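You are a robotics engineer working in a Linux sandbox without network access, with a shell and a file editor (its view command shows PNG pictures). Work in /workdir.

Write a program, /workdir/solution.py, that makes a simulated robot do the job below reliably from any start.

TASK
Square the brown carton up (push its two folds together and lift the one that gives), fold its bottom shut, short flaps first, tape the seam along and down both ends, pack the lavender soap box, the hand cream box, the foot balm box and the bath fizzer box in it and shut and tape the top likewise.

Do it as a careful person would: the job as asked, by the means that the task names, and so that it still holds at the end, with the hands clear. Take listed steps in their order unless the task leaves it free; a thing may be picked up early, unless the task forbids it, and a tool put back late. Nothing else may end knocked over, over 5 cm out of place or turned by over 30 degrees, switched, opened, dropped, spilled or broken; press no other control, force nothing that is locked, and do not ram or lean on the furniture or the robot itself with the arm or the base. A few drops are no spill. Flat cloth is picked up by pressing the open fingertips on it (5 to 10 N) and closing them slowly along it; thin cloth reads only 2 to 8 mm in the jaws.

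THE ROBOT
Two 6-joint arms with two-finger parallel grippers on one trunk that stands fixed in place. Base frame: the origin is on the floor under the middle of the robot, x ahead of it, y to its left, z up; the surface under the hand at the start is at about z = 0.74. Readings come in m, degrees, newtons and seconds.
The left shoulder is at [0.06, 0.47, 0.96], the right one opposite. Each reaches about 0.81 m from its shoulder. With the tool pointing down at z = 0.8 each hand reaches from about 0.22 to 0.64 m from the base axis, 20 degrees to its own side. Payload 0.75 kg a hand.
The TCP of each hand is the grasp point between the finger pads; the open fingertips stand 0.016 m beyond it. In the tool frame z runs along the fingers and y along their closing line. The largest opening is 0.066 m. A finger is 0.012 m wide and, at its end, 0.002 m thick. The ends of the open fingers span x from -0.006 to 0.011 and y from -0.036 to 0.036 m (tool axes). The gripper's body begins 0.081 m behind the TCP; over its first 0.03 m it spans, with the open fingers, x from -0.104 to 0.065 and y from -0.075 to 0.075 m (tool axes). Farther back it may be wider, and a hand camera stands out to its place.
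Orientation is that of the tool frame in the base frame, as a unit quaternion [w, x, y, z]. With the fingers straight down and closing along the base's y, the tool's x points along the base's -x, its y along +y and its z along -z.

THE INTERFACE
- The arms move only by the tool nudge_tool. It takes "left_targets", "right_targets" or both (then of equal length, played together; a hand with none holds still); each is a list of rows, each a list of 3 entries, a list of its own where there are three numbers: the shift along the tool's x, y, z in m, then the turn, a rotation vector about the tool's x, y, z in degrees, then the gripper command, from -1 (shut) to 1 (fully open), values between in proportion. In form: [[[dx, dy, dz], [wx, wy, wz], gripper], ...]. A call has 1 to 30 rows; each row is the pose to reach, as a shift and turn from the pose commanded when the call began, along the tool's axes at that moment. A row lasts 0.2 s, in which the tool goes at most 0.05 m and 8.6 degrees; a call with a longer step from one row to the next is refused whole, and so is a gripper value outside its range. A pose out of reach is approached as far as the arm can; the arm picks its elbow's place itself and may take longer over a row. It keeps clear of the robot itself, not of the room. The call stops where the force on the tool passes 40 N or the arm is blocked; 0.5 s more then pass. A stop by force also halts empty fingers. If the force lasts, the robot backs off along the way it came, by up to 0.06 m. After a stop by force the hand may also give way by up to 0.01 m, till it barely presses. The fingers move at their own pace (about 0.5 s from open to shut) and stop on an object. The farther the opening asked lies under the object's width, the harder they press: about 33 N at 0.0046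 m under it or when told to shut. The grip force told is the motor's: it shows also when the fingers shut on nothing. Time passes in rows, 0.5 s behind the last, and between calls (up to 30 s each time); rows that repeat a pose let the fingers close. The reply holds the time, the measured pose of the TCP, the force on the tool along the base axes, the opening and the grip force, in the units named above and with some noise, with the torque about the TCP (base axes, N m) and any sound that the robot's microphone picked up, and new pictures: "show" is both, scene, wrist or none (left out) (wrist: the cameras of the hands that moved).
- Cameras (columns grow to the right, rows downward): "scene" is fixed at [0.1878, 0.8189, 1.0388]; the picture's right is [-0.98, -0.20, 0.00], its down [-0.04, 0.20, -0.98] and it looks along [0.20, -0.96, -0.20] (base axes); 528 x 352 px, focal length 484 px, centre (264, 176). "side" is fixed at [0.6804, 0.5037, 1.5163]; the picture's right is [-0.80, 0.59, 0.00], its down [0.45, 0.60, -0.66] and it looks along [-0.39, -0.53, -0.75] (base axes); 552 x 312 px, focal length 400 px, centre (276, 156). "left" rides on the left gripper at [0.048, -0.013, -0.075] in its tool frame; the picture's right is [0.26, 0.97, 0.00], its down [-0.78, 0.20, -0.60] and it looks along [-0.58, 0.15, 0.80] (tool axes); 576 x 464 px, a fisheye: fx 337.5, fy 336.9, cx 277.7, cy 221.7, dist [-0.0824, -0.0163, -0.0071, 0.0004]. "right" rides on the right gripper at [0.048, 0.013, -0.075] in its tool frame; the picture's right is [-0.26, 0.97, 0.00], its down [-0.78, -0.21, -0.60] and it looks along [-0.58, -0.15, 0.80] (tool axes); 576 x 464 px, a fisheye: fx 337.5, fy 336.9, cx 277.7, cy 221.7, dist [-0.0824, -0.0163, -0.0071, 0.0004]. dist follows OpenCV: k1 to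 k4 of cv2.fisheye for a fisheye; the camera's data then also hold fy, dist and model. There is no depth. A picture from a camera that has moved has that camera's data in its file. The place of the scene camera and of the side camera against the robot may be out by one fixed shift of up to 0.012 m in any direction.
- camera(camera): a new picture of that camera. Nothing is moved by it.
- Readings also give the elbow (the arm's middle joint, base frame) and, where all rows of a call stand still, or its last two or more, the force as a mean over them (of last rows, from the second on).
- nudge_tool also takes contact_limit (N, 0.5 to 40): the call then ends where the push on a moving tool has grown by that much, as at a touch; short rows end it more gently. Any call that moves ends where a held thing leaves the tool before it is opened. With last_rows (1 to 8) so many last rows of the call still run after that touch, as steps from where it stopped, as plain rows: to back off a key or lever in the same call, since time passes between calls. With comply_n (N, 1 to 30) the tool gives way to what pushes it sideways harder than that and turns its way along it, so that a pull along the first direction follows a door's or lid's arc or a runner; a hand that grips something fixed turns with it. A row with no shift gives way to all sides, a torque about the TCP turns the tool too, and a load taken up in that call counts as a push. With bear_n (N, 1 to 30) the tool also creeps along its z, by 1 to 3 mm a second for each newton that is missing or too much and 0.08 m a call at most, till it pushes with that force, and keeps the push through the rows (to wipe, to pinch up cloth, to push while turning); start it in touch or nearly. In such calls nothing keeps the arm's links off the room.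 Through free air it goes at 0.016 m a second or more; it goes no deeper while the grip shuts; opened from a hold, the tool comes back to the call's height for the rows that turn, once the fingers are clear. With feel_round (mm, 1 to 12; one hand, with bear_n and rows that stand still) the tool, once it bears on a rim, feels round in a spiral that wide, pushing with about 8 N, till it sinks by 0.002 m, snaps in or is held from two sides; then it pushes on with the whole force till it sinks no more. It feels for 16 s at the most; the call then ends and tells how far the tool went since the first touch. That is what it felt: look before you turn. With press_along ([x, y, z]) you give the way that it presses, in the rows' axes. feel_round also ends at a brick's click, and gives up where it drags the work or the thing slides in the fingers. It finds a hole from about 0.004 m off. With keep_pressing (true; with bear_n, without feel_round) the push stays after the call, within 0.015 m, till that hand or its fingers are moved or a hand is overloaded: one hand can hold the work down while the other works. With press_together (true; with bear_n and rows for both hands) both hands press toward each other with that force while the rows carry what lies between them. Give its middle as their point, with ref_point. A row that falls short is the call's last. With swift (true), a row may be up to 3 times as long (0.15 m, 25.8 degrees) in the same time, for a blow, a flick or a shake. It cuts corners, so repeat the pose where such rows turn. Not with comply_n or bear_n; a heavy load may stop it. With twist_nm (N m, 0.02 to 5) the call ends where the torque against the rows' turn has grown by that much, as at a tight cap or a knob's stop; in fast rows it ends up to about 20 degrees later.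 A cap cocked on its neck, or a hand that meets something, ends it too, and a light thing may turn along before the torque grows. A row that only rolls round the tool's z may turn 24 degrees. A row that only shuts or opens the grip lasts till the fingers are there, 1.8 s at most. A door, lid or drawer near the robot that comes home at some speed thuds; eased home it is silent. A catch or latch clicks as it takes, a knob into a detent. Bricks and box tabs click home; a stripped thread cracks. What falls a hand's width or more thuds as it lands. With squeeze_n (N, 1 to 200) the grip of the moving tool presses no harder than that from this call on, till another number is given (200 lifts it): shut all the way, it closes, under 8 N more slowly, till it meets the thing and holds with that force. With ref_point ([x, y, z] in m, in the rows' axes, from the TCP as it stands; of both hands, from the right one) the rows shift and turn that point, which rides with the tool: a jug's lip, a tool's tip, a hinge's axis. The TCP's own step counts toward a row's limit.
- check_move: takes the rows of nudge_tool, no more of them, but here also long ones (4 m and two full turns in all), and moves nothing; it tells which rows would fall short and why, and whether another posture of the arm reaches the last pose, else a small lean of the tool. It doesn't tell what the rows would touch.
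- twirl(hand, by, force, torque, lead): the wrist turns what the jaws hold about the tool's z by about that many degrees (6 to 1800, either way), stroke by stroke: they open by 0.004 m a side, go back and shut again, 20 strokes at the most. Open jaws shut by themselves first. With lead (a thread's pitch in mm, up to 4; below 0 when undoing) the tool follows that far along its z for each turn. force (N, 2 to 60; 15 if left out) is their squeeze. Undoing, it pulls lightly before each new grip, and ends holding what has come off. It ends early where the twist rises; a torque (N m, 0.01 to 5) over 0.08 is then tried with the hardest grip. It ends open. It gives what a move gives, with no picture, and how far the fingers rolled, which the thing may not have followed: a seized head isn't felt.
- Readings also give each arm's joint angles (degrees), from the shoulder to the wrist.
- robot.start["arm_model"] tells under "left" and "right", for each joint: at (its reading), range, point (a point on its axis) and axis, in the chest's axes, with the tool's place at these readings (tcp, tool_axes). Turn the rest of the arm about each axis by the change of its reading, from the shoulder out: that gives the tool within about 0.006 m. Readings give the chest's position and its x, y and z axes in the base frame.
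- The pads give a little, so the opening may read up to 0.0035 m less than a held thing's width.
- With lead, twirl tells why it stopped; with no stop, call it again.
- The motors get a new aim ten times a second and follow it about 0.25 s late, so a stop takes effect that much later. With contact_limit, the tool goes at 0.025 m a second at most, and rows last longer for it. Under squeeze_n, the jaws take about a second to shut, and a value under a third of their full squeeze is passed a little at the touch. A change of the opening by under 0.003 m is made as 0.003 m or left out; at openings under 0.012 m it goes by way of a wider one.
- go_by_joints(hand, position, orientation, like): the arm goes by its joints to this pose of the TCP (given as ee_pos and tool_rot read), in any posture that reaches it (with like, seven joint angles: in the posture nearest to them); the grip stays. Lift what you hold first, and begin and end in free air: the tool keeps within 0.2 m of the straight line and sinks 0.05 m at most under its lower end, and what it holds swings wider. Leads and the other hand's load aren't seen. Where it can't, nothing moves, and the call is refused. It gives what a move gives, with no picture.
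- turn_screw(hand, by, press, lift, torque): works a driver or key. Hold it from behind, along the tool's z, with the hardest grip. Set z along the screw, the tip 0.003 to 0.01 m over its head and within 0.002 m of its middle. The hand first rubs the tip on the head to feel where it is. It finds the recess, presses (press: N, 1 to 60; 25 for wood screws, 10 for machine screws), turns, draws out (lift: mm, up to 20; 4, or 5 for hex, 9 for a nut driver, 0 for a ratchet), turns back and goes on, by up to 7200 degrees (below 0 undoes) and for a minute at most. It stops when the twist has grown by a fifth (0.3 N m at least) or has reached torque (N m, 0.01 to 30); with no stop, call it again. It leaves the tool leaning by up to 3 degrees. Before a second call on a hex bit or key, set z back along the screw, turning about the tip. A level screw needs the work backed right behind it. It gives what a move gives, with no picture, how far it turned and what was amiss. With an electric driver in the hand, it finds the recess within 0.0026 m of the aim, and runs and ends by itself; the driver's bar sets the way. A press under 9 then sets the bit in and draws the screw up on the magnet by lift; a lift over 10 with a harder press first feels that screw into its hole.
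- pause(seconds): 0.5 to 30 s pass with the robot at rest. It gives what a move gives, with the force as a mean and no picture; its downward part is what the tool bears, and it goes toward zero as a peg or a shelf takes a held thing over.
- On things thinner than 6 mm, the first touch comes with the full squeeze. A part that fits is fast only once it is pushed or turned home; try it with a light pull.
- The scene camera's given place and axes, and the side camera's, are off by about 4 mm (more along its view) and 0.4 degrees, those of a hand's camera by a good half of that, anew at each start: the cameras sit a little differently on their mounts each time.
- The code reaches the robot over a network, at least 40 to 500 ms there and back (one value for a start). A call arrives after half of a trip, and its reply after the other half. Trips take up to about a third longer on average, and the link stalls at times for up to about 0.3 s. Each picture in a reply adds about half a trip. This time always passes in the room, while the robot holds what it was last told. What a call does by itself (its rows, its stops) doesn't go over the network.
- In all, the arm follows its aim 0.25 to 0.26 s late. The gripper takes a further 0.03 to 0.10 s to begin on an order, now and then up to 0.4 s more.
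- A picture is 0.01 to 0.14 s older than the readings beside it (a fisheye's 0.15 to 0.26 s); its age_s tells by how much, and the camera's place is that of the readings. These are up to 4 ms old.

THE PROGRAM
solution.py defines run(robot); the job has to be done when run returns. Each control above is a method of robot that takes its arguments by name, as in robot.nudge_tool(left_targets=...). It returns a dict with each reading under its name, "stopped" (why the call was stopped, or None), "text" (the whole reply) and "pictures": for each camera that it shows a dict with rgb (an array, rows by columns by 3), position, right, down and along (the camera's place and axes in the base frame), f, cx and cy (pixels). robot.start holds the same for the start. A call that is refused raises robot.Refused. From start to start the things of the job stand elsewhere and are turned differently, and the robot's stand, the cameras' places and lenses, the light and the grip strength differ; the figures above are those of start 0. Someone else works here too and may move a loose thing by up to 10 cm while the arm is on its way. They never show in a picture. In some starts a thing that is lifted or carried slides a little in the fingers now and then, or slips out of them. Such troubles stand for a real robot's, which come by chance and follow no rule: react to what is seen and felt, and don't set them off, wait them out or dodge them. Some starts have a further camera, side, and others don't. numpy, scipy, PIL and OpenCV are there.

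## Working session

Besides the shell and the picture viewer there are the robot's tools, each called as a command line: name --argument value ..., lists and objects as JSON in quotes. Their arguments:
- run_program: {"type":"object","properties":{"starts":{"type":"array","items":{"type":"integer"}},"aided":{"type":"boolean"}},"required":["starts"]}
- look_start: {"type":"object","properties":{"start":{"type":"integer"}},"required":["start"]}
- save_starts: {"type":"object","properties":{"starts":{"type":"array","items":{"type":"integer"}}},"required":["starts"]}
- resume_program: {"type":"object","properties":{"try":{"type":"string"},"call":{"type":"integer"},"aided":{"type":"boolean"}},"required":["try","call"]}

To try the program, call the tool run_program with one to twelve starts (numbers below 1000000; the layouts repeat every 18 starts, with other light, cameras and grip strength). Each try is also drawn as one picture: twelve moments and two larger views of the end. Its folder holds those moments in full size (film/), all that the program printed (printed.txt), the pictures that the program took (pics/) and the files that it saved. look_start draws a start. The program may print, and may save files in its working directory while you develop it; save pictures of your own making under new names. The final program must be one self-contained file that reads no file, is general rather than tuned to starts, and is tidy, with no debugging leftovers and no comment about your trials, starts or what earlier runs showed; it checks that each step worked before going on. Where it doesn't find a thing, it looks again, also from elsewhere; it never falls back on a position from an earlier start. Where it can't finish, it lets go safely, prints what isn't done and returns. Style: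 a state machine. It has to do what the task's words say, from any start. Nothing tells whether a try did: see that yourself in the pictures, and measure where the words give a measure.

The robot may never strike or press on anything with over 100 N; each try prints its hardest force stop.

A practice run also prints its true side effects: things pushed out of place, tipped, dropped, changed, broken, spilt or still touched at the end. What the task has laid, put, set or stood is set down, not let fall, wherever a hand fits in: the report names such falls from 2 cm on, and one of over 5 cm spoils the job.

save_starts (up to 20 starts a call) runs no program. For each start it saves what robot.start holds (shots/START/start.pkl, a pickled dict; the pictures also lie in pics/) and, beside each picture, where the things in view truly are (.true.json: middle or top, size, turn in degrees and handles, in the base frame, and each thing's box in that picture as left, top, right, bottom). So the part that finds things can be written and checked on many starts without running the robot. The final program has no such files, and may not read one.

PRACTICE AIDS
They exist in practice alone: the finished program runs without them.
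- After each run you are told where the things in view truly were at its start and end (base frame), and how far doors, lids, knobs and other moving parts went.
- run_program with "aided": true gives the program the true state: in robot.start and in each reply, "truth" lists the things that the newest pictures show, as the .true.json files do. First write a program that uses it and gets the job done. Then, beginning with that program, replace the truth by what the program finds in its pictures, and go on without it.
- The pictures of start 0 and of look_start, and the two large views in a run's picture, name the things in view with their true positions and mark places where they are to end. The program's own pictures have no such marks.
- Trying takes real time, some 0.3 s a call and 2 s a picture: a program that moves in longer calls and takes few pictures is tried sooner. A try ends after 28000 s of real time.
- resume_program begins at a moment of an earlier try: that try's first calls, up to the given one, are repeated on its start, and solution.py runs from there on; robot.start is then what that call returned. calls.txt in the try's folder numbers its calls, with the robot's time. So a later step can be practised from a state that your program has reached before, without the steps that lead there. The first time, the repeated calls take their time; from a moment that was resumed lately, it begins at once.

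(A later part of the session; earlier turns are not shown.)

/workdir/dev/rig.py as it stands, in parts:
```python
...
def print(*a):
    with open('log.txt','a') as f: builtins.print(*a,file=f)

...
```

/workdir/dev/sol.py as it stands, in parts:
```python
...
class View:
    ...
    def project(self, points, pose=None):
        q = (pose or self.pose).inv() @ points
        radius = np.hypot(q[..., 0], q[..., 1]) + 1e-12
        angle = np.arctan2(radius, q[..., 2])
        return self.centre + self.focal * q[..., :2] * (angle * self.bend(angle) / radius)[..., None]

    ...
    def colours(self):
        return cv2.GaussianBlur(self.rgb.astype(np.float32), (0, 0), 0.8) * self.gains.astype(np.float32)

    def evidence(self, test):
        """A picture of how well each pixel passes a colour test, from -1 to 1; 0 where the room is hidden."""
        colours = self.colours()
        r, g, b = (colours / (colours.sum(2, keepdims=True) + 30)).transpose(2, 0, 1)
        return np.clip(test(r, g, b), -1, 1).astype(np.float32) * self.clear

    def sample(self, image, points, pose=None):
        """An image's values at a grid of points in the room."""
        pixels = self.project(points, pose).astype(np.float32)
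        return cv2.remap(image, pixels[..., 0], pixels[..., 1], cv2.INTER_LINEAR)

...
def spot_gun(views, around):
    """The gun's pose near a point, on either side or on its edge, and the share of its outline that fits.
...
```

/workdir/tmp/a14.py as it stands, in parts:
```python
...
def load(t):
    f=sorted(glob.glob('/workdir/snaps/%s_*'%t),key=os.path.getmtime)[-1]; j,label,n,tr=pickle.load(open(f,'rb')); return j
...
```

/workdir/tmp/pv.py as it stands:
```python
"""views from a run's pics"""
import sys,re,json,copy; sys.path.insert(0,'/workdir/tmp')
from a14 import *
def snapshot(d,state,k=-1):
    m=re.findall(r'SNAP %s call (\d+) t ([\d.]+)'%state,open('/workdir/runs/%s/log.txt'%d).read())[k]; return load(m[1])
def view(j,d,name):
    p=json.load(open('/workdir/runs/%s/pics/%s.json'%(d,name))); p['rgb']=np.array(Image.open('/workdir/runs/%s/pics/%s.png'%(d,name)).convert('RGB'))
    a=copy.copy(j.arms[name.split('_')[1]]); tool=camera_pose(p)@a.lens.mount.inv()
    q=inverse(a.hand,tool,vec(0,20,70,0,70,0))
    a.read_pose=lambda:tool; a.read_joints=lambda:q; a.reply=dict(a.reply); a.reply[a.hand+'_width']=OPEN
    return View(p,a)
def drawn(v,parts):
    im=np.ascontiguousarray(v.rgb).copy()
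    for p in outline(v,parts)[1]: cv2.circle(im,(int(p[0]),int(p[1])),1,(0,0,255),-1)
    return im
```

run_program --starts '[1,6,17,3]' --aided true

```text
start 1: the program ran to its end; ended at 566 s after 279 calls; force stops 0; side effects: none; picture: runs/100_start1/film.png
truly, at the start (base frame, m): brown carton middle [0.446, -0.038, 0.742], turned -105.0 degrees; lavender soap box middle [0.355, 0.338, 0.759], turned -62.0 degrees; brown carton inside top [0.403, -0.027, 0.813], turned -105.0 degrees; hand cream box middle [0.432, 0.373, 0.761], turned -62.0 degrees; foot balm box middle [0.416, 0.214, 0.758], turned -62.0 degrees; bath fizzer box middle [0.494, 0.247, 0.769], turned -62.0 degrees; brown carton left bottom flap middle [0.374, 0.012, 0.748], turned to 0.0 degrees (shut 90.0, open 0.0); brown carton front bottom flap middle [0.362, -0.016, 0.742], turned to 0.0 degrees (shut 90.0, open 0.0); brown carton left wall middle [0.454, -0.009, 0.748], turned to 2.0 degrees (shut 90.0, open 0.0); brown carton back bottom flap middle [0.327, -0.152, 0.751], turned to 0.0 degrees (shut 90.0, open 0.0); brown carton back wall middle [0.41, -0.174, 0.751], turned to 178.0 degrees (shut 90.0, open 0.0); brown carton right bottom flap middle [0.323, -0.182, 0.744], turned to -0.0 degrees (shut 90.0, open 0.0); brown carton left top flap middle [0.533, -0.03, 0.748], turned to 0.0 degrees (shut 90.0, open 0.0); brown carton front top flap middle [0.529, -0.06, 0.742], turned to 0.0 degrees (shut 90.0, open 0.0); brown carton right wall middle [0.402, -0.203, 0.744], turned to 2.0 degrees (shut 90.0, open 0.0); brown carton back top flap middle [0.494, -0.196, 0.751], turned to 0.0 degrees (shut 90.0, open 0.0)
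truly, at the end (base frame, m): brown carton middle [0.448, -0.039, 0.742], turned -107.0 degrees; lavender soap box middle [0.355, 0.338, 0.759], turned -62.0 degrees; brown carton inside top [0.405, -0.026, 0.813], turned -107.0 degrees; hand cream box middle [0.432, 0.373, 0.761], turned -62.0 degrees; foot balm box middle [0.416, 0.214, 0.758], turned -62.0 degrees; bath fizzer box middle [0.494, 0.247, 0.769], turned -62.0 degrees; tape gun middle [0.61, -0.106, 0.789], turned -101.0 degrees; brown carton back top flap middle [0.489, -0.198, 0.75], turned to 0.1 degrees (shut 90.0, open 0.0); brown carton right top flap middle [0.476, -0.226, 0.744], turned to 0.0 degrees (shut 90.0, open 0.0); brown carton back wall middle [0.406, -0.173, 0.751], turned to 178.0 degrees (shut 90.0, open 0.0); brown carton right wall middle [0.397, -0.202, 0.744], turned to 2.0 degrees (shut 90.0, open 0.0); brown carton front top flap middle [0.53, -0.065, 0.742], turned to 0.0 degrees (shut 90.0, open 0.0); carton leaflet middle [0.753, -0.101, 0.873], turned -91.0 degrees; brown carton left top flap middle [0.535, -0.035, 0.748], turned to 0.0 degrees (shut 90.0, open 0.0); brown carton right bottom flap middle [0.319, -0.177, 0.744], turned to -0.0 degrees (shut 90.0, open 0.0); brown carton back bottom flap middle [0.324, -0.148, 0.751], turned to 0.0 degrees (shut 90.0, open 0.0)
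truly, parts that move: brown carton left bottom flap turns from 90 (shut) to 0 (open) degrees: 0 at the start, 0 to 0 on the way, 0 at the end; brown carton front bottom flap turns from 90 (shut) to 0 (open) degrees: 0 at the start, 0 to 0 on the way, 0 at the end; brown carton left wall turns from 90 (shut) to 0 (open) degrees: 2 at the start, 2 to 2 on the way, 2 at the end; brown carton back bottom flap turns from 90 (shut) to 0 (open) degrees: 0 at the start, 0 to 0 on the way, 0 at the end; brown carton back wall turns from 90 (shut) to 0 (open) degrees: 178 at the start, 178 to 178 on the way, 178 at the end; brown carton right bottom flap turns from 90 (shut) to 0 (open) degrees: -0 at the start, -0 to -0 on the way, -0 at the end; brown carton left top flap turns from 90 (shut) to 0 (open) degrees: 0 at the start, 0 to 0 on the way, 0 at the end; brown carton front top flap turns from 90 (shut) to 0 (open) degrees: 0 at the start, 0 to 0 on the way, 0 at the end

start 6: the program ran to its end; ended at 494 s after 284 calls; force stops 0; side effects: none; picture: runs/100_start6/film.png
truly, at the start (base frame, m): brown carton middle [0.36, -0.14, 0.742], turned -118.0 degrees; lavender soap box middle [0.466, 0.273, 0.759], turned 172.0 degrees; brown carton inside top [0.321, -0.119, 0.813], turned -118.0 degrees; hand cream box middle [0.449, 0.189, 0.761], turned 172.0 degrees; foot balm box middle [0.33, 0.296, 0.758], turned 172.0 degrees; bath fizzer box middle [0.311, 0.213, 0.769], turned 172.0 degrees; grey gift tray middle [0.393, 0.242, 0.746], turned 172.0 degrees; brown carton left bottom flap middle [0.302, -0.075, 0.748], turned to 0.0 degrees (shut 90.0, open 0.0); brown carton front bottom flap middle [0.284, -0.099, 0.742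], turned to 0.0 degrees (shut 90.0, open 0.0); brown carton left wall middle [0.374, -0.114, 0.748], turned to 2.0 degrees (shut 90.0, open 0.0); brown carton back bottom flap middle [0.217, -0.222, 0.751], turned to 0.0 degrees (shut 90.0, open 0.0); brown carton back wall middle [0.293, -0.263, 0.751], turned to 178.0 degrees (shut 90.0, open 0.0); brown carton right bottom flap middle [0.206, -0.251, 0.744], turned to -0.0 degrees (shut 90.0, open 0.0); brown carton left top flap middle [0.447, -0.153, 0.748], turned to 0.0 degrees (shut 90.0, open 0.0); brown carton front top flap middle [0.436, -0.182, 0.742], turned to 0.0 degrees (shut 90.0, open 0.0); brown carton right wall middle [0.279, -0.29, 0.744], turned to 2.0 degrees (shut 90.0, open 0.0)
truly, at the end (base frame, m): brown carton middle [0.36, -0.14, 0.742], turned -118.0 degrees; lavender soap box middle [0.466, 0.273, 0.759], turned 172.0 degrees; brown carton inside top [0.321, -0.119, 0.813], turned -118.0 degrees; hand cream box middle [0.449, 0.189, 0.761], turned 172.0 degrees; foot balm box middle [0.33, 0.296, 0.758], turned 172.0 degrees; bath fizzer box middle [0.311, 0.213, 0.769], turned 172.0 degrees; tape gun middle [0.566, -0.398, 0.767], turned -86.0 degrees; brown carton back top flap middle [0.369, -0.305, 0.751], turned to 0.0 degrees (shut 90.0, open 0.0); brown carton right top flap middle [0.351, -0.329, 0.744], turned to -0.0 degrees (shut 90.0, open 0.0); carton leaflet middle [0.659, -0.156, 0.873], turned -71.0 degrees; brown carton front top flap middle [0.436, -0.182, 0.742], turned to 0.0 degrees (shut 90.0, open 0.0); brown carton left top flap middle [0.447, -0.153, 0.748], turned to 0.0 degrees (shut 90.0, open 0.0); brown carton back wall middle [0.293, -0.263, 0.751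], turned to 178.0 degrees (shut 90.0, open 0.0); brown carton right wall middle [0.279, -0.29, 0.744], turned to 2.0 degrees (shut 90.0, open 0.0); grey gift tray middle [0.393, 0.242, 0.746], turned 172.0 degrees; brown carton left wall middle [0.374, -0.114, 0.748], turned to 2.0 degrees (shut 90.0, open 0.0)
truly, parts that move: brown carton left bottom flap turns from 90 (shut) to 0 (open) degrees: 0 at the start, 0 to 0 on the way, 0 at the end; brown carton front bottom flap turns from 90 (shut) to 0 (open) degrees: 0 at the start, 0 to 0 on the way, 0 at the end; brown carton left wall turns from 90 (shut) to 0 (open) degrees: 2 at the start, 2 to 2 on the way, 2 at the end; brown carton back bottom flap turns from 90 (shut) to 0 (open) degrees: 0 at the start, 0 to 0 on the way, 0 at the end; brown carton back wall turns from 90 (shut) to 0 (open) degrees: 178 at the start, 178 to 178 on the way, 178 at the end; brown carton right bottom flap turns from 90 (shut) to 0 (open) degrees: -0 at the start, -0 to -0 on the way, -0 at the end; brown carton left top flap turns from 90 (shut) to 0 (open) degrees: 0 at the start, 0 to 0 on the way, 0 at the end; brown carton front top flap turns from 90 (shut) to 0 (open) degrees: 0 at the start, 0 to 0 on the way, 0 at the end

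start 17: the program ran to its end; ended at 598 s after 325 calls; force stops 1, the hardest at 48 N; side effects: care gun is still touched; picture: runs/100_start17/film.png
truly, at the start (base frame, m): brown carton middle [0.427, -0.169, 0.742], turned -118.0 degrees; lavender soap box middle [0.462, 0.116, 0.759], turned 159.0 degrees; brown carton inside top [0.388, -0.148, 0.813], turned -118.0 degrees; hand cream box middle [0.426, 0.039, 0.761], turned 159.0 degrees; foot balm box middle [0.336, 0.171, 0.758], turned 159.0 degrees; bath fizzer box middle [0.297, 0.095, 0.769], turned 159.0 degrees; grey gift tray middle [0.384, 0.104, 0.746], turned 159.0 degrees; brown carton back bottom flap middle [0.285, -0.251, 0.751], turned to 0.0 degrees (shut 90.0, open 0.0); brown carton back wall middle [0.361, -0.292, 0.751], turned to 178.0 degrees (shut 90.0, open 0.0); brown carton right bottom flap middle [0.274, -0.279, 0.744], turned to -0.0 degrees (shut 90.0, open 0.0); brown carton right wall middle [0.346, -0.318, 0.744], turned to 2.0 degrees (shut 90.0, open 0.0); brown carton front bottom flap middle [0.351, -0.128, 0.742], turned to 0.0 degrees (shut 90.0, open 0.0); brown carton left bottom flap middle [0.369, -0.103, 0.748], turned to 0.0 degrees (shut 90.0, open 0.0); brown carton left wall middle [0.442, -0.142, 0.748], turned to 2.0 degrees (shut 90.0, open 0.0); brown carton back top flap middle [0.437, -0.333, 0.751], turned to 0.0 degrees (shut 90.0, open 0.0); brown carton right top flap middle [0.419, -0.357, 0.744], turned to -0.0 degrees (shut 90.0, open 0.0)
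truly, at the end (base frame, m): brown carton middle [0.425, -0.17, 0.742], turned -119.0 degrees; lavender soap box middle [0.462, 0.116, 0.759], turned 159.0 degrees; brown carton inside top [0.387, -0.148, 0.813], turned -119.0 degrees; hand cream box middle [0.426, 0.039, 0.761], turned 159.0 degrees; foot balm box middle [0.336, 0.171, 0.758], turned 159.0 degrees; bath fizzer box middle [0.297, 0.095, 0.769], turned 159.0 degrees; tape gun middle [0.532, -0.411, 0.767], turned -100.0 degrees; brown carton back top flap middle [0.432, -0.334, 0.751], turned to 0.0 degrees (shut 90.0, open 0.0); brown carton right top flap middle [0.414, -0.359, 0.744], turned to 0.0 degrees (shut 90.0, open 0.0); brown carton front top flap middle [0.501, -0.213, 0.742], turned to -0.0 degrees (shut 90.0, open 0.0); brown carton left top flap middle [0.512, -0.184, 0.748], turned to 0.4 degrees (shut 90.0, open 0.0); brown carton back wall middle [0.357, -0.292, 0.751], turned to 178.0 degrees (shut 90.0, open 0.0); brown carton right wall middle [0.342, -0.318, 0.744], turned to 2.0 degrees (shut 90.0, open 0.0); carton leaflet middle [0.744, -0.19, 0.873], turned -82.0 degrees; brown carton left wall middle [0.44, -0.144, 0.748], turned to 2.0 degrees (shut 90.0, open 0.0); brown carton back bottom flap middle [0.281, -0.249, 0.75], turned to 0.1 degrees (shut 90.0, open 0.0)
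truly, parts that move: brown carton back bottom flap turns from 90 (shut) to 0 (open) degrees: 0 at the start, 0 to 0.1 on the way, 0.1 at the end; brown carton back wall turns from 90 (shut) to 0 (open) degrees: 178 at the start, 178 to 178 on the way, 178 at the end; brown carton right bottom flap turns from 90 (shut) to 0 (open) degrees: -0 at the start, -0.1 to -0 on the way, -0 at the end; brown carton right wall turns from 90 (shut) to 0 (open) degrees: 2 at the start, 2 to 2 on the way, 2 at the end; brown carton front bottom flap turns from 90 (shut) to 0 (open) degrees: 0 at the start, 0 to 0.6 on the way, 0.6 at the end; brown carton left bottom flap turns from 90 (shut) to 0 (open) degrees: 0 at the start, -0.5 to 0 on the way, -0.5 at the end; brown carton left wall turns from 90 (shut) to 0 (open) degrees: 2 at the start, 2 to 2 on the way, 2 at the end; brown carton back top flap turns from 90 (shut) to 0 (open) degrees: 0 at the start, 0 to 0 on the way, 0 at the end

start 3: the program ran to its end; ended at 285 s after 147 calls; force stops 0; side effects: none; picture: runs/100_start3/film.png
truly, at the start (base frame, m): lavender soap box middle [0.347, 0.253, 0.759], turned -85.0 degrees; brown carton inside top [0.427, -0.112, 0.813], turned -103.0 degrees; hand cream box middle [0.432, 0.255, 0.761], turned -85.0 degrees; foot balm box middle [0.355, 0.115, 0.758], turned -85.0 degrees; bath fizzer box middle [0.44, 0.115, 0.769], turned -85.0 degrees; brown carton front bottom flap middle [0.386, -0.103, 0.742], turned to 0.0 degrees (shut 90.0, open 0.0); brown carton left bottom flap middle [0.396, -0.074, 0.748], turned to 0.0 degrees (shut 90.0, open 0.0); brown carton back bottom flap middle [0.355, -0.239, 0.751], turned to 0.0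 degrees (shut 90.0, open 0.0); brown carton right bottom flap middle [0.352, -0.269, 0.744], turned to -0.0 degrees (shut 90.0, open 0.0); brown carton left wall middle [0.477, -0.092, 0.748], turned to 2.0 degrees (shut 90.0, open 0.0); brown carton back wall middle [0.439, -0.258, 0.751], turned to 178.0 degrees (shut 90.0, open 0.0); brown carton left top flap middle [0.557, -0.11, 0.748], turned to 0.0 degrees (shut 90.0, open 0.0); brown carton front top flap middle [0.554, -0.141, 0.742], turned to 0.0 degrees (shut 90.0, open 0.0); brown carton back top flap middle [0.524, -0.277, 0.751], turned to 0.0 degrees (shut 90.0, open 0.0); grey gift tray middle [0.393, 0.189, 0.746], turned -85.0 degrees
truly, at the end (base frame, m): brown carton middle [0.456, -0.109, 0.742], turned -104.0 degrees; lavender soap box middle [0.347, 0.253, 0.759], turned -85.0 degrees; brown carton inside top [0.413, -0.099, 0.813], turned -104.0 degrees; hand cream box middle [0.432, 0.255, 0.761], turned -85.0 degrees; foot balm box middle [0.355, 0.115, 0.758], turned -85.0 degrees; bath fizzer box middle [0.44, 0.115, 0.769], turned -85.0 degrees; brown carton back top flap middle [0.506, -0.266, 0.751], turned to -0.6 degrees (shut 90.0, open 0.0); tape gun middle [0.624, -0.126, 0.789], turned -74.0 degrees; carton leaflet middle [0.766, -0.135, 0.873], turned -82.0 degrees; brown carton back wall middle [0.422, -0.245, 0.751], turned to 178.0 degrees (shut 90.0, open 0.0); brown carton front top flap middle [0.54, -0.13, 0.742], turned to 0.2 degrees (shut 90.0, open 0.0); brown carton left top flap middle [0.543, -0.1, 0.748], turned to 0.1 degrees (shut 90.0, open 0.0); brown carton right bottom flap middle [0.335, -0.255, 0.744], turned to 0.3 degrees (shut 90.0, open 0.0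); brown carton back bottom flap middle [0.339, -0.224, 0.751], turned to 0.0 degrees (shut 90.0, open 0.0); brown carton left wall middle [0.463, -0.08, 0.748], turned to 2.0 degrees (shut 90.0, open 0.0); grey gift tray middle [0.393, 0.189, 0.746], turned -85.0 degrees
truly, parts that move: brown carton front bottom flap turns from 90 (shut) to 0 (open) degrees: 0 at the start, 0 to 0.5 on the way, 0.5 at the end; brown carton left bottom flap turns from 90 (shut) to 0 (open) degrees: 0 at the start, -0.3 to 0 on the way, -0.3 at the end; brown carton back bottom flap turns from 90 (shut) to 0 (open) degrees: 0 at the start, 0 to 0 on the way, 0 at the end; brown carton right bottom flap turns from 90 (shut) to 0 (open) degrees: -0 at the start, -0 to 0.3 on the way, 0.3 at the end; brown carton left wall turns from 90 (shut) to 0 (open) degrees: 2 at the start, 2 to 2 on the way, 2 at the end; brown carton back wall turns from 90 (shut) to 0 (open) degrees: 178 at the start, 178 to 178 on the way, 178 at the end; brown carton left top flap turns from 90 (shut) to 0 (open) degrees: 0 at the start, 0 to 0.1 on the way, 0.1 at the end; brown carton front top flap turns from 90 (shut) to 0 (open) degrees: 0 at the start, 0 to 0.2 on the way, 0.2 at the end
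```

```bash
cd /workdir; for s in 1 6 17 3; do echo "== $s"; sed -n '/SNAP drops/,$p' runs/100_start$s/log.txt | grep -v "^#\|^  File\|^    [a-zJ^r~]\|^$" | cut -c1-175; done
```

```text
== 1
SNAP drops call 96 t 213.8
   -> take_gun 96
   DROP at [ 0.535 -0.248  1.05 ] share 0.94 gun axes z [-0.95  0.27  0.13]
   ! 110 heard: thud
   GUN#113 dropped  [0.606, -0.136, 0.789] yaw -98.0 tilt 90 h [0.619, -0.043, 0.772]
   -> put_back 113
   spot#127 3 views share 0.52 up [-0.38  0.24 -0.89] yaw -36 err c [   8. -107.   31.] h [ -66. -134.   79.] | true [0.606, -0.136, 0.789] -98.0 90
   -> draw_gun 127
   spot#149 3 views share 0.76 up [ 0.1  -1.   -0.01] yaw -121 err c [ -0. -15.  -3.] h [  1. -16.  -3.] | true [0.591, -0.165, 0.8] -120.0 90
   -> draw_gun 149
   spot#169 3 views share 0.75 up [ 0.36 -0.93 -0.  ] yaw -108 err c [  1. -14.  -2.] h [  3. -15.  -1.] | true [0.594, -0.144, 0.789] -107.0 90
   -> draw_gun 169
   spot#189 3 views share 0.61 up [ 0.36 -0.93  0.01] yaw -107 err c [  2. -15.  -3.] h [  3. -15.  -2.] | true [0.598, -0.133, 0.789] -107.0 90
   -> draw_gun 189
   spot#209 3 views share 0.69 up [ 0.36 -0.93 -0.03] yaw -106 err c [  1. -15.  -2.] h [  2. -15.  -2.] | true [0.6, -0.129, 0.789] -105.0 90
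   -> draw_gun 209
   spot#229 3 views share 0.65 up [ 0.36 -0.93  0.01] yaw -105 err c [  2. -15.  -2.] h [  4. -15.  -2.] | true [0.603, -0.122, 0.789] -104.0 90
   -> draw_gun 229
   spot#249 3 views share 0.70 up [ 0.36 -0.93  0.  ] yaw -103 err c [  3. -14.  -3.] h [  4. -16.  -2.] | true [0.607, -0.113, 0.789] -103.0 90
   -> draw_gun 249
   spot#269 3 views share 0.71 up [ 0.36 -0.93  0.01] yaw -102 err c [  2. -15.  -2.] h [  4. -16.  -2.] | true [0.608, -0.109, 0.789] -101.0 90
   -> draw_gun 269
   TROUBLE the tape gun is not back in its place ['restore_gun']
Traceback (most recent call last):
sol.Trouble: the tape gun is not back in its place
== 6
SNAP drops call 103 t 210.9
   -> take_gun 103
   DROP at [ 0.523 -0.346  1.125] share 0.62 gun axes z [-0.76  0.41  0.51]
   ! 117 heard: thud
   GUN#120 dropped  [0.491, -0.314, 0.767] yaw -97.0 tilt 176 h [0.52, -0.223, 0.761]
   -> put_back 120
   spot#134 3 views share 0.59 up [ 0.06  0.05 -1.  ] yaw -96 err c [-6. -4. -1.] h [-3. -4. -2.] | true [0.493, -0.312, 0.767] -94.0 176
   -> draw_gun 134
   spot#151 3 views share 0.67 up [ 0.06  0.02 -1.  ] yaw -89 err c [-7. -6. -1.] h [-5. -7. -1.] | true [0.564, -0.404, 0.767] -88.0 176
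   -> draw_gun 151
   spot#169 3 views share 0.64 up [ 0.04  0.05 -1.  ] yaw -88 err c [-8. -7.  0.] h [-5. -7.  2.] | true [0.564, -0.403, 0.767] -88.0 176
   -> draw_gun 169
   spot#189 3 views share 0.66 up [ 0.07  0.01 -1.  ] yaw -88 err c [-8. -6. -2.] h [-5. -6. -3.] | true [0.565, -0.402, 0.767] -87.0 176
   -> draw_gun 189
   spot#209 3 views share 0.67 up [ 0.05  0.05 -1.  ] yaw -88 err c [-6. -6. -1.] h [-5. -6. -0.] | true [0.565, -0.401, 0.767] -87.0 176
   -> draw_gun 209
   spot#230 3 views share 0.65 up [ 0.04  0.02 -1.  ] yaw -88 err c [-6. -6. -0.] h [-5. -7.  2.] | true [0.565, -0.4, 0.767] -87.0 176
   -> draw_gun 230
   spot#250 3 views share 0.61 up [ 0.06  0.02 -1.  ] yaw -88 err c [-8. -5. -3.] h [-5. -6. -3.] | true [0.566, -0.4, 0.767] -87.0 176
   -> draw_gun 250
   spot#273 3 views share 0.62 up [ 0.06  0.02 -1.  ] yaw -87 err c [-8. -6. -2.] h [-5. -6. -2.] | true [0.566, -0.399, 0.767] -86.0 176
   -> draw_gun 273
   TROUBLE the tape gun is not back in its place ['restore_gun']
Traceback (most recent call last):
sol.Trouble: the tape gun is not back in its place
== 17
SNAP drops call 97 t 197.6
   -> take_gun 97
   DROP at [ 0.524 -0.37   1.017] share 0.56 gun axes z [-0.71  0.44  0.55]
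   GUN#113 dropped  [0.566, -0.312, 0.797] yaw -56.0 tilt 121 h [0.521, -0.229, 0.784]
   -> put_back 113
   spot#127 3 views share 0.41 up [ 0.43 -0.86 -0.27] yaw -74 err c [ 15.   1. -11.] h [ 41.   8. -23.] | true [0.566, -0.312, 0.797] -56.0 121
   spot#136 6 views share 0.55 up [ 0.27 -0.82 -0.51] yaw -55 err c [ 3. -1. -2.] h [ 2. -2.  0.] | true [0.566, -0.312, 0.797] -56.0 121
   -> draw_gun 136
   spot#156 3 views share 0.45 up [ 0.08  0.08 -0.99] yaw -48 err c [ 6.  2. -9.] h [ 4.  1. -5.] | true [0.57, -0.31, 0.796] -55.0 125
   -> draw_gun 156
   spot#179 3 views share 0.59 up [ 0.01 -0.01 -1.  ] yaw -79 err c [ 1. -0. -1.] h [ 1. -1. -1.] | true [0.53, -0.388, 0.769] -79.0 180
   -> right_gun 179
   -> take_gun 179
   -> put_back 191
   spot#206 3 views share 0.74 up [ 0.04  0.03 -1.  ] yaw 1 err c [ 7. -1.  0.] h [ 6. -0.  1.] | true [0.46, -0.561, 0.767] 1.0 176
   -> right_gun 206
   spot#225 3 views share 0.75 up [-0.01  0.03  1.  ] yaw -30 err c [6. 1. 0.] h [ 5. -1.  1.] | true [0.473, -0.531, 0.769] -30.0 0
   -> take_gun 225
   -> put_back 235
   spot#250 3 views share 0.81 up [-0.   -0.02  1.  ] yaw 13 err c [ 6.  1. -1.] h [ 7.  0. -0.] | true [0.429, -0.52, 0.769] 12.0 0
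   GUN#252 restored  [0.429, -0.52, 0.769] yaw 12.0 tilt 0 h [0.341, -0.557, 0.769]
   -> take_gun 252
   DROP at [ 0.544 -0.283  1.076] share 0.8 gun axes z [-0.9   0.37  0.22]
   ! 264 heard: thud
   GUN#267 dropped  [0.641, -0.299, 0.828] yaw -154.0 tilt 120 h [0.702, -0.282, 0.899]
   -> put_back 267
   spot#281 3 views share 0.66 up [-0.63 -0.62 -0.47] yaw -154 err c [ 4.  4. -5.] h [ 4.  5. -6.] | true [0.641, -0.299, 0.828] -154.0 120
   -> draw_gun 281
   spot#302 3 views share 0.61 up [ 0.07  0.01 -1.  ] yaw -101 err c [-1. -1.  1.] h [-2. -2.  0.] | true [0.584, -0.316, 0.767] -102.0 176
   -> draw_gun 302
   spot#321 3 views share 0.61 up [ 0.05  0.04 -1.  ] yaw -97 err c [ 2.  0. -0.] h [1. 0. 0.] | true [0.526, -0.411, 0.767] -98.0 176
   -> right_gun 321
   -> take_gun 321
   ! 325 stopped in row 8 (right hand): the force on the tool passed its limit at 48 N (the readings are from after the stop); the commanded pose is now the measured one
   TROUBLE the hands were stopped: stopped in row 8 (right hand): the force on the tool passed its limit at 48 N (the readings are from after the stop); the commanded pose is 
^^^^^^^^^^^^^^^^^^^^^^^^^^^^^^^^^^^^^^^^^^^^^^^^^^^
sol.Trouble: the hands were stopped: stopped in row 8 (right hand): the force on the tool passed its limit at 48 N (the readings are from after the stop); the commanded pose i
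== 3
SNAP drops call 81 t 175.5
   -> take_gun 81
   DROP at [ 0.536 -0.276  1.036] share 0.87 gun axes z [-0.92  0.34  0.21]
   GUN#97 dropped  [0.624, -0.126, 0.789] yaw -74.0 tilt 90 h [0.599, -0.036, 0.772]
   -> put_back 97
   spot#111 3 views share 0.29 up [-0.18  0.96 -0.21] yaw 40 err c [  99. -186.   44.] h [  49. -333.   61.] | true [0.624, -0.126, 0.789] -74.0 90
   spot#120 6 views share 0.27 up [-0.  -0.6  0.8] yaw 99 err c [ 79. -86.  -8.] h [ 133. -266.   20.] | true [0.624, -0.126, 0.789] -74.0 90
   spot#129 6 views share 0.13 up [-0.18  0.95  0.27] yaw 105 err c [ 80. -71.  -8.] h [ 135. -251.   10.] | true [0.624, -0.126, 0.789] -74.0 90
   spot#138 6 views share 0.21 up [-0.02 -0.22  0.98] yaw 99 err c [ 67. -89.  -1.] h [ 124. -268.   21.] | true [0.624, -0.126, 0.789] -74.0 90
   TROUBLE the tape gun does not show ['restore_gun', 'find_gun']
Traceback (most recent call last):
sol.Trouble: the tape gun does not show
```

```bash
cd /workdir; cat > tmp/a45.py <<'E'
import sys; sys.path.insert(0,'/workdir/tmp')
from pv import *
ims=[]
def ev(v):
    r=v.evidence(is_handle); t=v.evidence(is_gun)
    return (np.clip(np.stack([r,t,(1-v.clear)*.4],-1),0,1)*255).astype(np.uint8)
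for f in ('100_start1/gun_127','100_start3/gun_111'):
    V,around,t,c=pickle.load(open('/workdir/runs/%s.pkl'%f,'rb'))
    for v in V:
        im=np.clip(v.colours(),0,255).astype(np.uint8)
        for p in (t['centre'],t['handles'][0]): cv2.circle(im,tuple(int(x) for x in v.project(np.array(p))),6,(0,0,255),2)
        ims.append(cv2.resize(np.vstack([im,ev(v)]),None,fx=.5,fy=.5))
Image.fromarray(np.hstack(ims)).save('/tmp/m.png')
E
python3 tmp/a45.py
```

```text
(no output)
```

View /tmp/m.png

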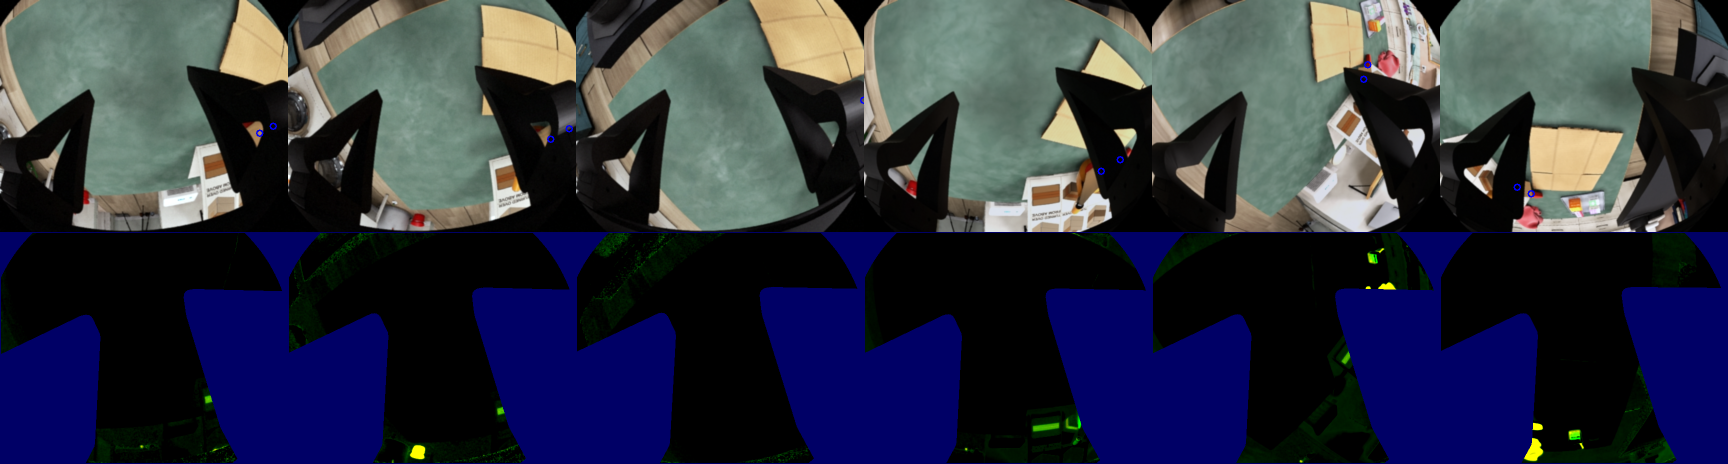

